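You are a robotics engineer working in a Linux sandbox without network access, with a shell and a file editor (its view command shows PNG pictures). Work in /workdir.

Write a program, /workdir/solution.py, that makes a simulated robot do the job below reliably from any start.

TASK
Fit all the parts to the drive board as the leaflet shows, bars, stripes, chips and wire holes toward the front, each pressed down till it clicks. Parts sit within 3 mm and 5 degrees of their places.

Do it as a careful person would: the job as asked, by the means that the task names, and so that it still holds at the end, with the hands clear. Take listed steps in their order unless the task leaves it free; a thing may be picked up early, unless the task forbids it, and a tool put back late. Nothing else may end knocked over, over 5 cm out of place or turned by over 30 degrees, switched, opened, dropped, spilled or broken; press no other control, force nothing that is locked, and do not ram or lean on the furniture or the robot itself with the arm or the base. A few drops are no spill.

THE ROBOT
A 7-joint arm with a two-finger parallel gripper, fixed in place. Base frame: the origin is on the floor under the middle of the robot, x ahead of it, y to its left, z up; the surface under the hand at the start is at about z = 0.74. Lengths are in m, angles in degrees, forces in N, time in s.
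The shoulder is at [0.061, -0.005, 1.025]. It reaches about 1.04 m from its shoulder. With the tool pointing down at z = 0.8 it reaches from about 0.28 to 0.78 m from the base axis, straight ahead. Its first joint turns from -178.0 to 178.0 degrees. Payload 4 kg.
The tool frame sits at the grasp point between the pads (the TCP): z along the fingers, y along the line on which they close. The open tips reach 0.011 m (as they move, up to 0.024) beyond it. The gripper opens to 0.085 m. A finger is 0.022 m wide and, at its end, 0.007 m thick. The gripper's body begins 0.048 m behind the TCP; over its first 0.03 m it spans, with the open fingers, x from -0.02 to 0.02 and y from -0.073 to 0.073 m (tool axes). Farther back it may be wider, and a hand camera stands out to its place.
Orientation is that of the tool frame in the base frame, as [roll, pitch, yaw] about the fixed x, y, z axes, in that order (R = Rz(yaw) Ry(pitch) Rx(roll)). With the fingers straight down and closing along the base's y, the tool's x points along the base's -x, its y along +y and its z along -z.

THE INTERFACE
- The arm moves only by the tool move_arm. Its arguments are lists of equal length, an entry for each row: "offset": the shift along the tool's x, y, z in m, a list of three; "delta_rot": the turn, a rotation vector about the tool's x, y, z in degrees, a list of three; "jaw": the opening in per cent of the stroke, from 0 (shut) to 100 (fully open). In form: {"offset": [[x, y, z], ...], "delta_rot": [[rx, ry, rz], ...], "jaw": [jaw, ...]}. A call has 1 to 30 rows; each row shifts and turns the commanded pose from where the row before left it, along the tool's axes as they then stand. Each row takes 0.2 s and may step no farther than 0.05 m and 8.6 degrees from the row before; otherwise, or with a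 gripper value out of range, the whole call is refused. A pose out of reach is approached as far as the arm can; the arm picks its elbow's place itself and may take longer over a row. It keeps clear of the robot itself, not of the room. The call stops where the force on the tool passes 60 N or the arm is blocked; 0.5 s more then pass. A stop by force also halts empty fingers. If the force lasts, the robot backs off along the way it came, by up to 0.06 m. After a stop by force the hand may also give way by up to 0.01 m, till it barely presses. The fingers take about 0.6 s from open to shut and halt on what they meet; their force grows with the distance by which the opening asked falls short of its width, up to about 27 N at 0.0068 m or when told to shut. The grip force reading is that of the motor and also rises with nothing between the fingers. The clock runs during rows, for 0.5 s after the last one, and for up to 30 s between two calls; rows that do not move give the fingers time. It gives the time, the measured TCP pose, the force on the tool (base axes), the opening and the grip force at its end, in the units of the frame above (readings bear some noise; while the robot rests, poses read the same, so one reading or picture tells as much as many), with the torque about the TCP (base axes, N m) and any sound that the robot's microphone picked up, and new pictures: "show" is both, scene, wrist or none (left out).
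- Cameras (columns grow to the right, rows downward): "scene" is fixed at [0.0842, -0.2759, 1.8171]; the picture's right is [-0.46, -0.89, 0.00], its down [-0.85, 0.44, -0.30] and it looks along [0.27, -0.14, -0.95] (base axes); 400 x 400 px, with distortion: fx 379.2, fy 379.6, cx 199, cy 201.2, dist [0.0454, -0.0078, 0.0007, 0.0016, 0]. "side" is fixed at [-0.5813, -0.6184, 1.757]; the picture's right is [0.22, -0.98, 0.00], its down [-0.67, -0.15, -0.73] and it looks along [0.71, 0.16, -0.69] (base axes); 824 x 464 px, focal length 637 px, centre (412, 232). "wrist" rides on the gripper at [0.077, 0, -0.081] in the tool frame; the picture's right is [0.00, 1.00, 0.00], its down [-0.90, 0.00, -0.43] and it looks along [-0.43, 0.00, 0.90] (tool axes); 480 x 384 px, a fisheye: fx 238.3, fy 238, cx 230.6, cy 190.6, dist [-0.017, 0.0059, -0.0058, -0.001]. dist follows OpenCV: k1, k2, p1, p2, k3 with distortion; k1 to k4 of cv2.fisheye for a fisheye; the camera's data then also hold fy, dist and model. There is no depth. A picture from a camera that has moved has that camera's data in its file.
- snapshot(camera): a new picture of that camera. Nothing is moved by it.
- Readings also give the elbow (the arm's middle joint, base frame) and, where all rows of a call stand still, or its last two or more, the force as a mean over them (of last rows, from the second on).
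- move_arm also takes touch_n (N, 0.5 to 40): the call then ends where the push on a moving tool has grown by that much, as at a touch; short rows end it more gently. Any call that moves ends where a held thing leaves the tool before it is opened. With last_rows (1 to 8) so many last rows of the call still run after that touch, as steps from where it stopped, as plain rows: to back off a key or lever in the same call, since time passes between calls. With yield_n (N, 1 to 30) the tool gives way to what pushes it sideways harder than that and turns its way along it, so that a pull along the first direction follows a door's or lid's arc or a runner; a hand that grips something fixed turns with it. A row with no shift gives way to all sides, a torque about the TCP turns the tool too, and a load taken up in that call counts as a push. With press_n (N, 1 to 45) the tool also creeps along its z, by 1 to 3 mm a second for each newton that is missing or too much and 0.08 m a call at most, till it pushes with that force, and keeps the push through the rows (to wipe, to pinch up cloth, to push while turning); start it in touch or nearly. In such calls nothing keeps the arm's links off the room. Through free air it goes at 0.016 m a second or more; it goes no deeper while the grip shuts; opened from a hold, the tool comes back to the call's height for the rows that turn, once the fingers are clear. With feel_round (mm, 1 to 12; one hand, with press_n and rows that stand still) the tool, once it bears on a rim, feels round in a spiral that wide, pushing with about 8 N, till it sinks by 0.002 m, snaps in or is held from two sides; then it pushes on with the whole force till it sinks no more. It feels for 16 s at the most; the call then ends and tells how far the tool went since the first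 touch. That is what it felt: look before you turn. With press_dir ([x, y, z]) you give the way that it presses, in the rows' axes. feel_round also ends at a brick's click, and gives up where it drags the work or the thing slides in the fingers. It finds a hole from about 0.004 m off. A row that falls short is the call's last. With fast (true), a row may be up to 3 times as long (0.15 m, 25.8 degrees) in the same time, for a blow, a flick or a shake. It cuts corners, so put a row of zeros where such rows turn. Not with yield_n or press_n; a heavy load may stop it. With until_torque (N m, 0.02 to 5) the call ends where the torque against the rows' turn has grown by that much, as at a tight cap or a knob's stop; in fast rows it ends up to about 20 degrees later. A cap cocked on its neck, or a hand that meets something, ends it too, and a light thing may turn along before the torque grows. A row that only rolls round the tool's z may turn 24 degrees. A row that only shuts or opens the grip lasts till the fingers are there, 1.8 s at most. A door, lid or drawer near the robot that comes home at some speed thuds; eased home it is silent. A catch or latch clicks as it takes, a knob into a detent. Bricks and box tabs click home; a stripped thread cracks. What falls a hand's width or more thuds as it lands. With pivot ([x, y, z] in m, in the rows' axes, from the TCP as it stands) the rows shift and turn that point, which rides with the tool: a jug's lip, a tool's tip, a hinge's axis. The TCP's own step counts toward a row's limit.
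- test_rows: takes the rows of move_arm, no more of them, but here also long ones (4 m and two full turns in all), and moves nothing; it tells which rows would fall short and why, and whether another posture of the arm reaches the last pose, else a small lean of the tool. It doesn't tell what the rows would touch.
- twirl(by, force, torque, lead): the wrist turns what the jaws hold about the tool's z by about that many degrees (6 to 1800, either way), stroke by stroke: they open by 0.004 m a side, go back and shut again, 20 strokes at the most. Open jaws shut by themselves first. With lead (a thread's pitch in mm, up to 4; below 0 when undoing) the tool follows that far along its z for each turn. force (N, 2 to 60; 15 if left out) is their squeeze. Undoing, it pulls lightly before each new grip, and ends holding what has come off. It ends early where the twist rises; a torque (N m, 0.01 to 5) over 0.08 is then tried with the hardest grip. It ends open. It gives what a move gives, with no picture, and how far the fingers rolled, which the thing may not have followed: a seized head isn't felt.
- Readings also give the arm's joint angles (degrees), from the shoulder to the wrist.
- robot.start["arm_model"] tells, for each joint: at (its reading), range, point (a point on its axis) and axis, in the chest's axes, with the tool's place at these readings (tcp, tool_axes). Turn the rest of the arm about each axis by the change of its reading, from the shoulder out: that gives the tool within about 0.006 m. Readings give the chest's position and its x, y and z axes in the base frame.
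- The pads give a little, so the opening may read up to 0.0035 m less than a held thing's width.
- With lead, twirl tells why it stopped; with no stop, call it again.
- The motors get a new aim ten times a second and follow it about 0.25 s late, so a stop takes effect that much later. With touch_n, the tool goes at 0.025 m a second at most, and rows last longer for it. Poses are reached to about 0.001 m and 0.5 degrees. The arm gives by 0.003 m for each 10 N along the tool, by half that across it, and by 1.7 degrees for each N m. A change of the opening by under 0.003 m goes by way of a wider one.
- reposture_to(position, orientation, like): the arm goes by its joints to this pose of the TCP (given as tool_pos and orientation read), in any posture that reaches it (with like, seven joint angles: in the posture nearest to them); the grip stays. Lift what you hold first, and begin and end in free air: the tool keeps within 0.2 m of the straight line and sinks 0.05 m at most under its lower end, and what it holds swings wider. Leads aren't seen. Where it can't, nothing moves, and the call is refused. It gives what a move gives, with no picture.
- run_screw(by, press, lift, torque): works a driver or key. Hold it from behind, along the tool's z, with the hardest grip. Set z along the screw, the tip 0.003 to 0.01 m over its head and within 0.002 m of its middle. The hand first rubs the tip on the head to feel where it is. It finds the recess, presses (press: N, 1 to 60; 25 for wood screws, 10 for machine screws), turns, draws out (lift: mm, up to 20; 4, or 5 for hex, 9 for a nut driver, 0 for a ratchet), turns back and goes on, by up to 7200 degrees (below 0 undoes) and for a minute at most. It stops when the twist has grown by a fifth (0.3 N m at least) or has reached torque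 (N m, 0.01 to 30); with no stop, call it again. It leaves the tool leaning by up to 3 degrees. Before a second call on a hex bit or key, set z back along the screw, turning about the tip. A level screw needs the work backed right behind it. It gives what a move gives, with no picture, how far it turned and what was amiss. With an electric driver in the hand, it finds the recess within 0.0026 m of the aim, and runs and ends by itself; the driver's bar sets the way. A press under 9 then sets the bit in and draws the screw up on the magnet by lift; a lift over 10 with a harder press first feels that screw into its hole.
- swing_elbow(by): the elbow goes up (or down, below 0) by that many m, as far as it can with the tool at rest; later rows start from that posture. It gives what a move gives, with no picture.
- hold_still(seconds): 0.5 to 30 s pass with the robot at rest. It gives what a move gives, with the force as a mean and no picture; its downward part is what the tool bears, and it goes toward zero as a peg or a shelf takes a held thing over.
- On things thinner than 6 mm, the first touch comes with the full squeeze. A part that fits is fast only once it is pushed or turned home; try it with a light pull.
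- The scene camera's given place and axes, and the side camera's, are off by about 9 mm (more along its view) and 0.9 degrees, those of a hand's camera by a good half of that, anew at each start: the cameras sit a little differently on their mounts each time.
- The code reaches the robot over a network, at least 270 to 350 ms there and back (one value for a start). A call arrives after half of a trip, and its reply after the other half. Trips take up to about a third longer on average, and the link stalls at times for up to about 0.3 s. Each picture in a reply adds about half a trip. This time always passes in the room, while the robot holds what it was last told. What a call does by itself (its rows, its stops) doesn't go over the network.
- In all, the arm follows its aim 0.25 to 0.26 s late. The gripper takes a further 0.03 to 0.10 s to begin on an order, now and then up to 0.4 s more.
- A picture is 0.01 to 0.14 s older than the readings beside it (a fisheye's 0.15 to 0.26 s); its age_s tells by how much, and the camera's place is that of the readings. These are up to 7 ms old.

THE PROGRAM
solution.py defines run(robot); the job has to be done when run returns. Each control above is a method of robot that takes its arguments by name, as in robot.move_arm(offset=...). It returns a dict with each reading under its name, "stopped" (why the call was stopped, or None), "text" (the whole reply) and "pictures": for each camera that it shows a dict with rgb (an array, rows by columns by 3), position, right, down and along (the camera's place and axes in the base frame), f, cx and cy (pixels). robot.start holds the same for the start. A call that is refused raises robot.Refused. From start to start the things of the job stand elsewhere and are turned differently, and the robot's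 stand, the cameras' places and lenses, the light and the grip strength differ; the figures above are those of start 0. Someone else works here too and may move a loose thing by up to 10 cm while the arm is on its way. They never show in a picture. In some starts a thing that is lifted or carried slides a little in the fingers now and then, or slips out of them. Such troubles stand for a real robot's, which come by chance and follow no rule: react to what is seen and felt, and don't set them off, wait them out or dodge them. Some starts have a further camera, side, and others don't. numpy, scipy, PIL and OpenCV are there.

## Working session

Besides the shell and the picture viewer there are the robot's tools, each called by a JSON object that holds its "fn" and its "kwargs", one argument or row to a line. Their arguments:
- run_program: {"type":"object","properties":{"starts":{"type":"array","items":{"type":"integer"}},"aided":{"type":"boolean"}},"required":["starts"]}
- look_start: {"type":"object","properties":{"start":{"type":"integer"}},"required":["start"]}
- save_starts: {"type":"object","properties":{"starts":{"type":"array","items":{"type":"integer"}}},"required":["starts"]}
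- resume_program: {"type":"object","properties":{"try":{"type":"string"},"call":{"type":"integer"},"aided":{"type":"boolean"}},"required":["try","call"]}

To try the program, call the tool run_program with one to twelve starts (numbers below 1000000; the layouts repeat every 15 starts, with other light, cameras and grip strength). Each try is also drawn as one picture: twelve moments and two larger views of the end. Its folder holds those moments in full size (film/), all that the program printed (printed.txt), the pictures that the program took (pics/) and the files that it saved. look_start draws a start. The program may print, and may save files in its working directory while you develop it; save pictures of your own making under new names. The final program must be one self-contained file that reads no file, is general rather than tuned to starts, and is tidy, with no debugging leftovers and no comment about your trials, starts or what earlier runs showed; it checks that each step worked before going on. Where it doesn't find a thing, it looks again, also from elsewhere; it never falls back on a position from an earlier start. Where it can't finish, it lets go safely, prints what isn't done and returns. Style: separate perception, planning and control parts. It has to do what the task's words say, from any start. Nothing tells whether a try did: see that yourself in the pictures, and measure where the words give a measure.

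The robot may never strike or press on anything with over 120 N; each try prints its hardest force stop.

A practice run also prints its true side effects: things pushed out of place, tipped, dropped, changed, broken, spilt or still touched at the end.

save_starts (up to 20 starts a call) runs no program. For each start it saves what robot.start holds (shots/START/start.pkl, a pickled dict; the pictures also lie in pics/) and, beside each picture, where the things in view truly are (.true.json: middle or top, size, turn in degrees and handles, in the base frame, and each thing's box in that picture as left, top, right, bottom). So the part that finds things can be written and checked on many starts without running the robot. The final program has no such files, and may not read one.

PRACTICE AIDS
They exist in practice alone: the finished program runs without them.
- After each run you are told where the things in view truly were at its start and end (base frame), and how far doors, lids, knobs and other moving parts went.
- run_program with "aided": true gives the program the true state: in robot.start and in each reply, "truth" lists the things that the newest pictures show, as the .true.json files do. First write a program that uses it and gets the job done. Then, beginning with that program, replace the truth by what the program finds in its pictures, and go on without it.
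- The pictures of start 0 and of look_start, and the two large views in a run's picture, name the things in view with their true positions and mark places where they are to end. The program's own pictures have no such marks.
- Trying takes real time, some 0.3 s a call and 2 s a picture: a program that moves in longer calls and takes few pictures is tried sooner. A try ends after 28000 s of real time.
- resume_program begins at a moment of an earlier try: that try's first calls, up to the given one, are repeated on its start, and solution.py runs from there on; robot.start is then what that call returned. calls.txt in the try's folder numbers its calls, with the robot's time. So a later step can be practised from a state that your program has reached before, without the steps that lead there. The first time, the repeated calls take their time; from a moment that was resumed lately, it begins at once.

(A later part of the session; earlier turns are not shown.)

```bash
cd /workdir; sed -n 1,620p solution.py
```

```text
"""Fits the nineteen parts of the drive board in the order of its leaflet.

The file has five sections: geometry, the catalogue of things, perception,
planning and control. Poses are 4 x 4 matrices in the base frame, lengths are
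in metres (in the catalogue in millimetres) and angles are in degrees.
"""
import contextlib
import dataclasses
import functools
import itertools
import re
from dataclasses import dataclass, field

import cv2
import numpy as np
from scipy import ndimage
from scipy.spatial import ConvexHull
from scipy.spatial.transform import Rotation

cv2.setNumThreads(1)


# =============================================================================
# Geometry
# =============================================================================

MM = 0.001
X, Y, Z = np.eye(3)


def unit(v):
    v = np.asarray(v, float)
    return v / (np.linalg.norm(v, axis=-1, keepdims=True) + 1e-12)


def turn(axis, degrees):
    return Rotation.from_rotvec(unit(axis) * np.radians(degrees)).as_matrix()


def turns(axis, degrees):
    """The rotations about one axis by an array of angles."""
    cross = np.cross(np.eye(3), axis)
    angles = np.radians(degrees)[..., None, None]
    return np.eye(3) + np.sin(angles) * cross + (1 - np.cos(angles)) * (cross @ cross)


def rotvec(matrix):
    return Rotation.from_matrix(matrix).as_rotvec(degrees=True)


def frame(rotation=None, origin=(0, 0, 0)):
    pose = np.eye(4)
    if rotation is not None:
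        pose[:3, :3] = rotation
    pose[:3, 3] = origin
    return pose


def inverse(pose):
    return frame(pose[:3, :3].T, -pose[:3, 3] @ pose[:3, :3])


def carry(pose, points):
    """The points, given in the pose's own axes, in the outer frame."""
    return np.asarray(points) @ pose[:3, :3].T + pose[:3, 3]


def shifted(pose, by):
    return frame(pose[:3, :3], pose[:3, 3] + by)


def nudged(pose, twist, about):
    """The pose moved by a twist (shift, rotation vector in radians) about a point."""
    rotation = Rotation.from_rotvec(twist[3:]).as_matrix()
    return frame(rotation @ pose[:3, :3], about + rotation @ (pose[:3, 3] - about) + twist[:3])


def between(start, end, share):
    rotation = Rotation.from_rotvec(share * rotvec(start[:3, :3].T @ end[:3, :3]), degrees=True)
    return frame(start[:3, :3] @ rotation.as_matrix(), start[:3, 3] + share * (end[:3, 3] - start[:3, 3]))


def apart(a, b):
    """The distance and the angle between two poses."""
    return np.linalg.norm(a[:3, 3] - b[:3, 3]), np.linalg.norm(rotvec(a[:3, :3].T @ b[:3, :3]))


def heading(v):
    return np.degrees(np.arctan2(v[1], v[0]))


def angle_between(a, b):
    return np.degrees(np.arccos(np.clip(unit(a) @ unit(b), -1, 1)))


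def aligning(a, b):
    """The least rotation that brings one direction onto another."""
    axis = np.cross(a, b)
    return turn(axis if np.linalg.norm(axis) > 1e-6 else np.cross(a, (0.6, 0.48, 0.64)), angle_between(a, b))


def sphere_points(count):
    index = np.arange(count) + 0.5
    z = 1 - 2 * index / count
    around = np.pi * (1 + 5 ** 0.5) * index
    return np.stack([np.sqrt(1 - z * z) * np.cos(around), np.sqrt(1 - z * z) * np.sin(around), z], 1)


class Solid:
    """A convex prism of one material.

    A mark is a solid of which only one face counts. A black or white mark is told by
    its contrast with what is round it rather than by its colour.
    """

    def __init__(self, outline, low, high, material, axis=2, smooth=False, mark=None):
        self.material, self.smooth, self.mark = material, smooth, mark
        self.contrast = 0 if mark is None else {"black": 1, "white": -1, "crest": -1}.get(material, 0)
        count = len(outline)
        rings = [np.roll(np.c_[outline, np.full(count, level)], axis + 1, 1) * MM for level in (low, high)]
        self.corners = np.vstack(rings)
        self.centre = self.corners.mean(0)
        self.radius = np.linalg.norm(self.corners - self.centre, axis=1).max()
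        ring = np.arange(count)
        after = (ring + 1) % count
        self.faces = [[i, j, j + count, i + count] for i, j in zip(ring, after)]
        self.faces += [list(ring[::-1]), list(ring + count)]
        first = np.array([self.corners[face[:3]] for face in self.faces])
        self.normals = unit(np.cross(first[:, 1] - first[:, 0], first[:, 2] - first[:, 1]) / MM ** 2)
        self.offsets = np.sum(self.normals * first[:, 0], 1)
        self.edges = [(i, j, i, count, False) for i, j in zip(ring, after)]
        self.edges += [(i + count, j + count, i, count + 1, False) for i, j in zip(ring, after)]
        self.edges += [(j, j + count, i, j, smooth or self.normals[i] @ self.normals[j] > 0.93)
                       for i, j in zip(ring, after)]

    def depth_inside(self, points):
        return -(points @ self.normals.T - self.offsets).max(-1)

    def entry(self, origins, directions, shrink=0.0):
        """How far each ray runs till it enters (infinity for a miss)."""
        slope = directions @ self.normals.T
        room = self.offsets - shrink - origins @ self.normals.T
        reach = room / np.where(np.abs(slope) < 1e-9, 1e-9, slope)
        near = np.where(slope <= -1e-9, reach, -np.inf).max(-1)
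        far = np.where(slope <= -1e-9, np.inf, reach).min(-1)
        return np.where((near < far) & (far > 0), near, np.inf)


def cast(solids, origin, directions):
    """The distance to the first solid on each ray, and that solid's index."""
    distance, index = np.full(len(directions), np.inf), np.full(len(directions), -1)
    for number, solid in enumerate(solids):
        centre = solid.centre - origin
        near = np.flatnonzero(centre @ centre - (directions @ centre) ** 2 < solid.radius ** 2)
        if len(near):
            reach = solid.entry(origin, directions[near])
            first = (reach < distance[near]) & (reach > 0)
            distance[near[first]], index[near[first]] = reach[first], number
    return distance, index


def span(size):
    return (-size / 2, size / 2) if np.isscalar(size) else size


def box(x, y, z, material, at=(0, 0), mark=None):
    """A box from ranges (low, high), or from sizes about the middle."""
    (x0, x1), (y0, y1) = np.add(span(x), at[0]), np.add(span(y), at[1])
    return Solid([(x0, y0), (x1, y0), (x1, y1), (x0, y1)], *span(z), material, mark=mark)


def rod(radius, along, material, at=(0, 0), axis=2, sides=24, mark=None):
    around = (np.arange(sides) + 0.5) * 2 * np.pi / sides
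    outline = radius * np.stack([np.cos(around), np.sin(around)], 1) + at
    return Solid(outline, *span(along), material, axis, smooth=True, mark=mark)


class Shape:
    """A rigid thing made of solids, with points along its edges and on its faces."""

    def __init__(self, solids, spacing=1.5):
        self.solids = solids
        self.bodies = [solid for solid in solids if solid.mark is None]
        self.painted = [solid for solid in solids if not solid.contrast or solid.material == "crest"]
        self.corners = np.vstack([solid.corners for solid in self.bodies])
        self.low, self.high = self.corners.min(0), self.corners.max(0)
        self.middle = (self.low + self.high) / 2
        self.radius = np.linalg.norm(self.corners - self.middle, axis=1).max()
        self.centres = np.array([solid.centre for solid in self.bodies])
        self.reaches = np.array([solid.radius for solid in self.bodies]) + MM
        self.materials = sorted({solid.material for solid in solids})
        self.spacing = spacing * MM
        self.contrasts = np.array([solid.contrast for solid in solids])
        self.marks = np.array([np.zeros(3) if solid.mark is None else solid.mark for solid in solids])

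    def blocks(self, points, toward, shrink=0.1 * MM, length=np.inf):
        """Whether the shape stands in the rays, so long, that start at the points."""
        points, toward = np.broadcast_arrays(points, toward)
        first = np.full(points.shape[:-1], np.inf)
        lines = self.centres - points[..., None, :]
        ahead = np.maximum(np.einsum("...sk,...k->...s", lines, toward), 0)
        near = np.einsum("...sk,...sk->...s", lines, lines) - ahead ** 2 < self.reaches ** 2
        for index in np.flatnonzero(near.reshape(-1, len(self.bodies)).any(0)):
            rays = near[..., index]
            first[rays] = np.minimum(first[rays], self.bodies[index].entry(points[rays], toward[rays], shrink))
        return first < length

    def edges(self):
        """Points on the edges: place, direction, the two faces' normals, smoothness, solid, and what they move with.

        The outline of a rod moves with its axis, however the rod turns about it.
        """
        rows = []
        for number, solid in enumerate(self.solids):
            for i, j, a, b, smooth in solid.edges:
                normals = solid.normals[[a, b]]
                if solid.mark is not None and (normals @ solid.mark).max() < 0.9:
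                    continue
                start, line = solid.corners[i], solid.corners[j] - solid.corners[i]
                length = np.linalg.norm(line)
                if length < 1.2 * MM:
                    continue
                margin = 0 if solid.smooth and not smooth else min(0.7 * MM / length, 0.4)
                count = max(1, round(length * (1 - 2 * margin) / self.spacing))
                for share in margin + (1 - 2 * margin) * (np.arange(count) + 0.5) / count:
                    point = start + share * line
                    anchor = solid.centre + (share - 0.5) * line if smooth else point
                    rows.append((point, line / length, *normals, smooth, number, anchor))
        return [np.array(column) for column in zip(*rows)]

    def surface(self, spacing):
        """Points on the outer faces: place, normal, area and index of the material."""
        rows = []
        for solid in self.painted:
            for face, normal in zip(solid.faces, solid.normals):
                if solid.mark is not None and normal @ solid.mark < 0.9:
                    continue
                points, area = face_points(solid.corners[face], spacing)
                free = np.ones(len(points), bool)
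                for other in self.painted:
                    if other is not solid:
                        free &= other.depth_inside(points + normal * 0.02 * MM) < 0
                rows += [(point, normal, area, self.materials.index(solid.material)) for point in points[free]]
        return [np.array(column) for column in zip(*rows)]


def face_points(corners, spacing):
    """Evenly spread points on a rectangle or a regular polygon, and the area of each."""
    if len(corners) == 4:
        u, v = corners[1] - corners[0], corners[3] - corners[0]
        counts = [max(1, round(np.linalg.norm(side) / spacing)) for side in (u, v)]
        a, b = np.meshgrid(*[(np.arange(count) + 0.5) / count for count in counts])
        points = corners[0] + a.reshape(-1, 1) * u + b.reshape(-1, 1) * v
        return points, np.linalg.norm(np.cross(u, v)) / len(points)
    centre = corners.mean(0)
    u = corners[0] - centre
    v = np.cross(unit(np.cross(u, corners[1] - centre)), u)
    area = np.pi * u @ u
    count = max(1, round(area / spacing ** 2))
    index = np.arange(count)
    radius, around = np.sqrt((index + 0.5 * (count > 1)) / count), index * 2.39996
    return centre + np.outer(radius * np.cos(around), u) + np.outer(radius * np.sin(around), v), area / count


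# =============================================================================
# Catalogue: the parts, the board, the leaflet's order and the hand
# =============================================================================
# A part's origin is the middle of its body's underside, its front is -y and
# its pins point along -z. The board's origin is on the bench under its middle.

BENCH = 0.74
FRONT = (0, -1, 0)
RIB_PITCH = 6.56


def on_top(x, y, level, material, at=(0, 0)):
    return box(x, y, (level - 0.05, level + 0.05), material, at, mark=Z)


def on_front(x, level, z, material, at=0):
    return box(x, (level - 0.05, level + 0.05), z, material, (at, 0), mark=-Y)


@dataclass(eq=False)
class Kind:
    """A kind of part.

    Its first solid is its body, which looks alike in so many turns about z. Its face is the side that shows
    which way it points, and that is beyond doubt from a certain lead in evidence on. A reversible part also
    clicks in the wrong way round.
    """
    name: str
    solids: list
    symmetric: bool = False
    alike: int = 2
    spacing: float = 1.5
    lid: str = None
    face: tuple = (0, 0, 1)
    lead: float = 300
    reversible: bool = False

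    def __post_init__(self):
        self.shape = Shape(self.solids, self.spacing)
        self.pin_length, self.height = -self.shape.low[2], self.shape.high[2]
        self.material = self.solids[0].material
        self.ribbed = self.material == "ribs"
        self.hub = self.shape.middle if self.ribbed else self.solids[0].centre

    def twins(self, pose):
        """The poses in which the body fills the same room, or its ribs fall on each other."""
        yaws = np.arange(0, 180 if self.symmetric else 360, 360 / self.alike)
        rolls, shifts = ((0, 90, 180, 270), (0, -RIB_PITCH, RIB_PITCH)) if self.ribbed else ((0, 180), (0,))
        rotations = [turn(X, roll) @ turn(Z, yaw) for roll in rolls for yaw in yaws]
        return [pose @ frame(rotation, self.hub - rotation @ self.hub + shift * MM * X)
                for shift in shifts for rotation in rotations]

    def rests(self):
        """The ways in which it can rest on a level: the direction that is up, and the tilt that tips it."""
        hull = ConvexHull(self.shape.corners)
        rests = []
        for plane in np.unique(hull.equations.round(5), axis=0):
            foot = self.shape.corners[np.abs(self.shape.corners @ plane[:3] + plane[3]) < 0.05 * MM]
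            outline = ((foot - self.hub) @ aligning(plane[:3], Z).T)[:, :2] / MM
            inside = cv2.pointPolygonTest(cv2.convexHull(np.float32(outline)), (0, 0), True) * MM
            if inside > 0:
                rests.append((-unit(plane[:3]), heading((-(self.hub @ plane[:3] + plane[3]), inside))))
        return rests


ALONG_X, ALONG_Y, ROUND = (4, 0.8), (0.8, 4), (1.6, 1.6)
FILM_PINS = [((x, 0), ROUND) for x in (-12, 12)]
FUSE_PINS = [((x, 0), (8, 1)) for x in (-8, 8)]
RELAY_PINS = [((-6, -5.5), ALONG_X), ((6, -5.5), ALONG_X), ((-6, 5.5), ALONG_X), ((6, 5.5), ALONG_Y)]
INDUCTOR_PINS = [((x, y), ROUND) for x in (-11, 11) for y in (-6, 6)]
MODULE_PINS = [((x, y), ALONG_X if y < 0 else ALONG_Y) for x in (-12, 12) for y in (-6, 6)]
CAN_PINS = [((-5, 0), ALONG_Y), ((5, 0), ALONG_X)]
TRANSFORMER_PINS = [(at, ROUND) for at in ((-15, -12), (15, -12), (-9, 12), (9, 12))]


def pins(layout, length=7):
    return [box(*size, (-length, 0), "metal", at) for at, size in layout]


def fuse(colour):
    return Kind(f"{colour} fuse", [box(28.2, 8.2, (0, 22), colour), *pins(FUSE_PINS, 11)], symmetric=True)


def connector(ways):
    solids = [box(7.62 * ways + 1.8, 15, (0, 16), "green"), box(7.62 * ways - 3, 6.8, (-8, 0), "green")]
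    for x in 7.62 * (np.arange(ways) - (ways - 1) / 2):
        solids += [on_front(4.5, -7.5, (4, 9.8), "black", x), on_top(3, 3, 16, "white", (x, 0))]
    return Kind(f"{ways}-way connector", solids, face=FRONT, reversible=True)


def card(colour, material):
    solids = [box(40, 1.6, (3.5, 40), material), box(40, 7, (0, 3.5), "black"), box(36, 1.6, (-7, 0), "metal"),
              box((-14, 2), (-2.6, -0.8), (8.7, 24.5), "black"), box((5.6, 16.4), (-3.6, -0.8), (11.5, 16.5), "mirror")]
    return Kind(f"{colour} card", solids, face=FRONT, lead=700, reversible=True)


def round_capacitor():
    band = [(-5.3, -11.25), (-1.8, -12.3), (1.8, -12.3), (5.3, -11.25), (4, -8.9), (-4, -8.9)]
    stripe = Solid(band, 5, 40.2, "white")
    score = np.array([(-7.2, -0.55), (7.2, -0.55), (7.2, 0.55), (-7.2, 0.55)])
    cross = [Solid(score @ turn(Z, angle)[:2, :2], 40.3, 40.4, "black", mark=Z) for angle in (45, 135)]
    solids = [rod(12.3, (0, 40.1), "brown"), rod(9.7, (40.1, 40.3), "metal", mark=Z), stripe, *cross, *pins(CAN_PINS)]
    return Kind("round capacitor", solids, alike=36, lid="metal", face=FRONT)


def heat_sink():
    fins = RIB_PITCH * np.arange(-3, 4)
    solids = [box(1.7, 29, (4, 23), "ribs", (x, 0)) for x in fins[1:-1]]
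    solids += [box(1.7, 29, (-5, 23), "mirror", (x, 0)) for x in fins[::6]]
    solids += [box(37.6, 1.6, (-5, 0), "mirror", (0, y)) for y in (-13.7, 13.7)]
    solids += [box(37.6, 29, (0, 4), "mirror"), on_top(37.6, 28, 4, "ribs")]
    for x in fins:
        solids += [on_top(1.7, 29, 23, "crest", (x, 0)), on_front(1.7, -14.5, (4, 23), "crest", x),
                   box(1.7, (14.45, 14.55), (4, 23), "crest", (x, 0), mark=Y)]
    return Kind("heat sink", solids, symmetric=True, spacing=2.5, lead=6000)


FILM = Kind("film capacitor", [box(32, 15, (0, 24), "yellow"), *pins(FILM_PINS)], symmetric=True)
RELAY = Kind("relay", [box(22, 22, (0, 24), "black"), on_top(19, 19, 24, "print"),
                       on_top(18, 3, 24.05, "white", (0, -7.6)), *pins(RELAY_PINS)], alike=4)
INDUCTOR = Kind("ring inductor", [rod(14.2, 11, "copper", (17.3, 0), axis=1), box(32, 20, (0, 3), "black"),
                                  *pins(INDUCTOR_PINS)], symmetric=True)
MODULE = Kind("power module", [box(36, 24, (0, 18), "beige"), on_top(30, 3, 18, "black", (0, -8.5)),
                               *pins(MODULE_PINS)])
CAN = round_capacitor()
TRANSFORMER = Kind("transformer", [box(43.4, 37.2, (0, 23.2), "navy"), box(31.7, 25.7, (23.2, 31.2), "navy"),
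                                   on_top(31.7, 25.7, 31.2, "label"), on_top(26, 3, 31.25, "black", (0, -9)),
                                   *pins(TRANSFORMER_PINS)])


@dataclass(eq=False)
class Seat:
    """Where the leaflet puts a part, with the size and colour of the socket under it."""
    kind: Kind
    at: tuple
    socket: tuple = None
    material: str = "white"
    holes: list = ()

    @property
    def pose(self):
        return frame(None, np.multiply(self.at, MM))

    def solids(self):
        if self.socket is None:
            return []
        place, top = self.at[:2], self.at[2]
        holes = [on_top(*np.add(size, 1), top, "black", np.add(place, at)) for at, size in self.holes]
        return [box(*self.socket, (26.4, top), self.material, place), *holes]


LEAFLET_ORDER = [
    *[Seat(FILM, (x, 0, 33.8), (34.4, 17.4), "white", FILM_PINS) for x in (18, 62)],
    *[Seat(fuse(colour), (x, -54, 37.7), (33, 12.8), "black", FUSE_PINS)
      for colour, x in (("red", 18), ("blue", 60), ("orange", 102))],
    *[Seat(connector(ways), (x, -54, 34.7), (7.62 * ways + 3.4, 14.9), "green", [((0, 0), (7.62 * ways - 4.5, 6.6))])
      for ways, x in ((3, -110), (2, -72), (4, -30))],
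    *[Seat(RELAY, (x, -4, 33.8), (24.4, 24.4), "white", RELAY_PINS) for x in (-108, -68, -28)],
    Seat(card("red", "maroon"), (108, 12, 33.8), (41.6, 8.9), "black"),
    Seat(card("purple", "purple"), (108, -19, 33.8), (41.6, 8.9), "black"),
    Seat(INDUCTOR, (-44, 52, 33.8), (34.4, 22.4), "white", INDUCTOR_PINS),
    Seat(MODULE, (102, 55, 33.8), (36.4, 24.4), "white", MODULE_PINS),
    Seat(heat_sink(), (102, 55, 51.8)),
    *[Seat(CAN, (x, 52, 33.8), (26.4, 26.4), "white", CAN_PINS) for x in (5, 48)],
    Seat(TRANSFORMER, (-102, 50, 33.8), (44.4, 38.4), "white", TRANSFORMER_PINS),
]

BOARD = Shape([box(316, 190, (0, 8.2), "metal"), box(267, 160, (8.2, 26.4), "laminate"),
               box((133.4, 150), 161, (8.2, 27), "metal"), box((-150, -133.4), 161, (8.2, 27), "metal"),
               *[solid for seat in LEAFLET_ORDER for solid in seat.solids()]], spacing=2.5)

TRAY_TOP, POCKET_DEPTH = 18, 11
TRAY_POCKETS = {
    "left": [(-60, 62.3, 15.6, 5.4), (0, 62.3, 29.4, 17.4), (60, 62.3, 25.1, 15.1), (-60, 0, 27.4, 3.4),
             (0, 0, 39, 3.4), (60, 0, 17.4, 16.4), (-60, -62.1, 17.4, 16.4), (0, -62.1, 25.6, 3.2),
             (60, -62.1, 28.9, 8.4)],
    "right": [(50.2, 58.5, 33.4, 27.4), (-60, 18.3, 39, 3.4), (0, 18.3, 15.6, 5.4), (-60, -27.8, 25.6, 3.2),
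              (0, -27.8, 17.4, 16.4), (60, -27.8, 27.4, 3.4), (-60, -74, 13.7, 8.4), (0, -74, 25.6, 3.2),
              (60, -74, 21.4, 8.4)],
}
TRAYS = {side: Shape([box(179.6, 195.6, (0, TRAY_TOP), "foam"),
                      *[on_top(x, y, TRAY_TOP, "black", at) for *at, x, y in pockets]], spacing=3)
         for side, pockets in TRAY_POCKETS.items()}

LEAFLET = Shape([Solid([(0, 0), (200, 0), (146, 262)], -212, 212, "clutter", axis=0)], spacing=6)
UNCHARTED = Shape([box(1300, 840, (0, 60), "clutter"),
                   Solid([(150, 0), (420, 0), (420, 330), (320, 330)], -650, 650, "clutter", axis=0)])


STROKE = 0.085
WRIST = Shape([Solid([(-85, 39), (-130, 39), (-130, 110), (-96, 100), (-78, 78)], -22, 22, "black", axis=1),
               box((-70, 0), 90, (-190, -140), "white"), rod(48, (-360, -150), "white", sides=12)], spacing=20)


def finger_reach(opening):
    """How far the finger tips stand beyond the TCP."""
    return -0.033 + np.sqrt(0.0575 ** 2 - (opening / 2 - 0.0055) ** 2)


def link(start, end, thickness, width):
    """A bar of the hand between two points (y, z), as wide as given along x."""
    along = unit(np.subtract(end, start)) * thickness / 2
    side = np.array([-along[1], along[0]])
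    start, end = start - along, end + along
    return Solid([start - side, end - side, end + side, start + side], *span(width), "black", axis=0)


@functools.lru_cache(256)
def hand_shape(opening):
    """The gripper in the tool frame; the two pads come first."""
    half, tip = opening / 2 / MM, finger_reach(opening) / MM
    joint = np.array([half + 7.7, tip - 44.5])
    elbow = joint + (18, -6.5)
    swing = np.arctan2(joint[0] - 13.2, joint[1] + 77.5) - np.arctan2(37, 44) + np.arctan2(31.5, -4.1)
    crank = (30.6, -83.5) + 31.8 * np.array([np.sin(swing), np.cos(swing)])
    solids = [box(22, sorted((side * half, side * (half + 7.5))), (tip - 38, tip), "black") for side in (-1, 1)]
    rib = np.array([(7, -40), (15, -40), (12, -10), (7, -7.5)]) + (half, tip)
    root = np.array([13.2, -77.5])
    for mirror in ((-1, 1), (1, 1)):
        solids += [Solid((rib * mirror)[::mirror[0]], -7, 7, "black", axis=0),
                   link(joint * mirror, elbow * mirror, 12, 27),
                   link(root * mirror, joint * mirror, 12, 28),
                   link(root * mirror, (0.33 * root + 0.67 * joint) * mirror, 13, 39),
                   link(crank * mirror, elbow * mirror, 13, 27)]
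    solids += [box(64, 85, (-100, -59), "black"), rod(39, (-150, -70), "black", sides=12)]
    return Shape(solids)

# =============================================================================
# Perception: pictures and edges
# =============================================================================


class View:
    """A picture with its camera; pose holds the axes right, down and along."""

    def __init__(self, picture, tool=None, opening=None):
        self.rgb = np.asarray(picture["rgb"], np.float32)
        axes = np.stack([picture["right"], picture["down"], picture["along"]], 1)
        self.given = frame(Rotation.from_matrix(axes).as_matrix(), picture["position"])
        self.pose = self.given
        self.focal = np.array([picture["f"], picture.get("fy", picture["f"])])
        self.centre = np.array([picture["cx"], picture["cy"]])
        self.dist = np.asarray(picture.get("dist", np.zeros(5)), float)
        self.fisheye = picture.get("model") == "fisheye"
        self.tool, self.opening = tool, opening
        self.gain = np.ones(3)

    @property
    def eye(self):
        return self.pose[:3, 3]

    @property
    def hand(self):
        return [] if self.tool is None else [(hand_shape(round(self.opening, 3)), self.tool)]

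    def project(self, points):
        """Pixels (column, row) of points; far outside the picture for those not in front."""
        x, y, z = np.moveaxis((points - self.eye) @ self.pose[:3, :3], -1, 0)
        k = self.dist
        if self.fisheye:
            radius = np.hypot(x, y) + 1e-12
            angle = np.arctan2(radius, z)
            a2 = np.minimum(angle, 1.3) ** 2
            scale = angle * (1 + a2 * (k[0] + a2 * (k[1] + a2 * (k[2] + a2 * k[3])))) / radius
            x, y = x * scale, y * scale
        else:
            x, y = np.clip(x / np.maximum(z, 1e-6), -2, 2), np.clip(y / np.maximum(z, 1e-6), -2, 2)
            r2 = x * x + y * y
            scale = 1 + r2 * (k[0] + r2 * (k[1] + r2 * k[4]))
            x, y = (x * scale + 2 * k[2] * x * y + k[3] * (r2 + 2 * x * x),
                    y * scale + 2 * k[3] * x * y + k[2] * (r2 + 2 * y * y))
        return np.stack([x, y], -1) * self.focal + self.centre

    def rays(self, pixels):
        matrix = np.array([[self.focal[0], 0, self.centre[0]], [0, self.focal[1], self.centre[1]], [0, 0, 1]])
        undistort = cv2.fisheye.undistortPoints if self.fisheye else cv2.undistortPoints
        flat = undistort(np.reshape(pixels, (-1, 1, 2)).astype(float), matrix, self.dist)[:, 0]
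        return (unit(np.c_[flat, np.ones(len(flat))]) @ self.pose[:3, :3].T).reshape(*np.shape(pixels)[:-1], 3)

    def contains(self, pixels, margin=2):
        rows, columns = self.rgb.shape[:2]
        inside = (pixels >= margin).all(-1) & (pixels <= np.array([columns, rows]) - 1 - margin).all(-1)
        if self.fisheye:
            inside &= np.linalg.norm((pixels - self.centre) / self.focal, axis=-1) < 1.0
        return inside

    def shows(self, points, others=()):
        """Whether points lie in the picture and neither behind the hand nor behind other things."""
        visible = self.contains(self.project(points))
        for shape, pose in [*self.hand, *others]:
            local = carry(inverse(pose), points[visible])
            sight = carry(inverse(pose), self.eye) - local
            length = np.linalg.norm(sight, axis=-1)
            visible[visible] = ~shape.blocks(local + 0.5 * MM * unit(sight), unit(sight), -0.3 * MM, length)
        return visible

    def sample(self, pixels, image=None, interpolation=cv2.INTER_CUBIC):
        """The picture (or another image) at pixels given as rows x columns x 2."""
        pixels = pixels.astype(np.float32)
        return cv2.remap(self.rgb if image is None else image, pixels[..., 0], pixels[..., 1],
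                         interpolation, borderMode=cv2.BORDER_REPLICATE)


@dataclass
class EdgeMatches:
    """For points on a shape's edges: how far along `across` the picture has the edge."""
    points: np.ndarray
    across: np.ndarray
    offset: np.ndarray
    pixel: np.ndarray
    strength: np.ndarray

    def rows(self, about):
        """How each offset changes with a twist of the shape about a point."""
        return np.c_[self.across, np.cross(self.points - about, self.across)]

    def weights(self, scale, offset=None):
        """Robust weights (1 / m^2), with the scale of outliers in pixels."""
        miss = (self.offset if offset is None else offset) / self.pixel
        return self.strength / (1 + (miss / scale) ** 2) ** 2 / (0.5 * self.pixel) ** 2


def facing_edges(shape, eye):
    """The indices of the edge points that are seen from a place in the shape's own frame."""
    points, _, first, second, smooth, number, _ = shape.edges
    toward = unit(eye - points)
    a, b = np.sum(first * toward, 1), np.sum(second * toward, 1)
    mark = shape.marks[number]
    outline, crease = a * b < 0, (np.minimum(a, b) > 0.2) & ~smooth
    index = np.flatnonzero(np.where(mark.any(1), np.sum(mark * toward, 1) > 0.3, outline | crease))
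    return index[~shape.blocks(points[index], toward[index])]


def visible_edges(view, shape, pose, others):
    """Like facing_edges, without the points that the hand or other (shape, pose) pairs hide."""
    index = facing_edges(shape, carry(inverse(pose), view.eye))
    return index[view.shows(carry(pose, shape.edges[0][index]), others)]


def match_edges(view, shape, pose, reach, others=()):
    """Looks across each visible edge, up to reach pixels, for the step in colour."""
    index = visible_edges(view, shape, pose, others)
    points = carry(pose, shape.edges[0][index])
    along = shape.edges[1][index] @ pose[:3, :3].T
    sight = points - view.eye
    across = np.cross(along, unit(sight))
    slant = np.linalg.norm(across, axis=1)
    across = unit(across)
    outward = (shape.edges[2][index] + shape.edges[3][index]) @ pose[:3, :3].T
    across *= np.where(np.sum(across * outward, 1) < 0, -1, 1)[:, None]
    pixel = np.linalg.norm(sight, axis=1) / view.focal[0]
    if not len(index):
        return EdgeMatches(points, across, pixel, pixel, pixel)
    step = 0.25
```

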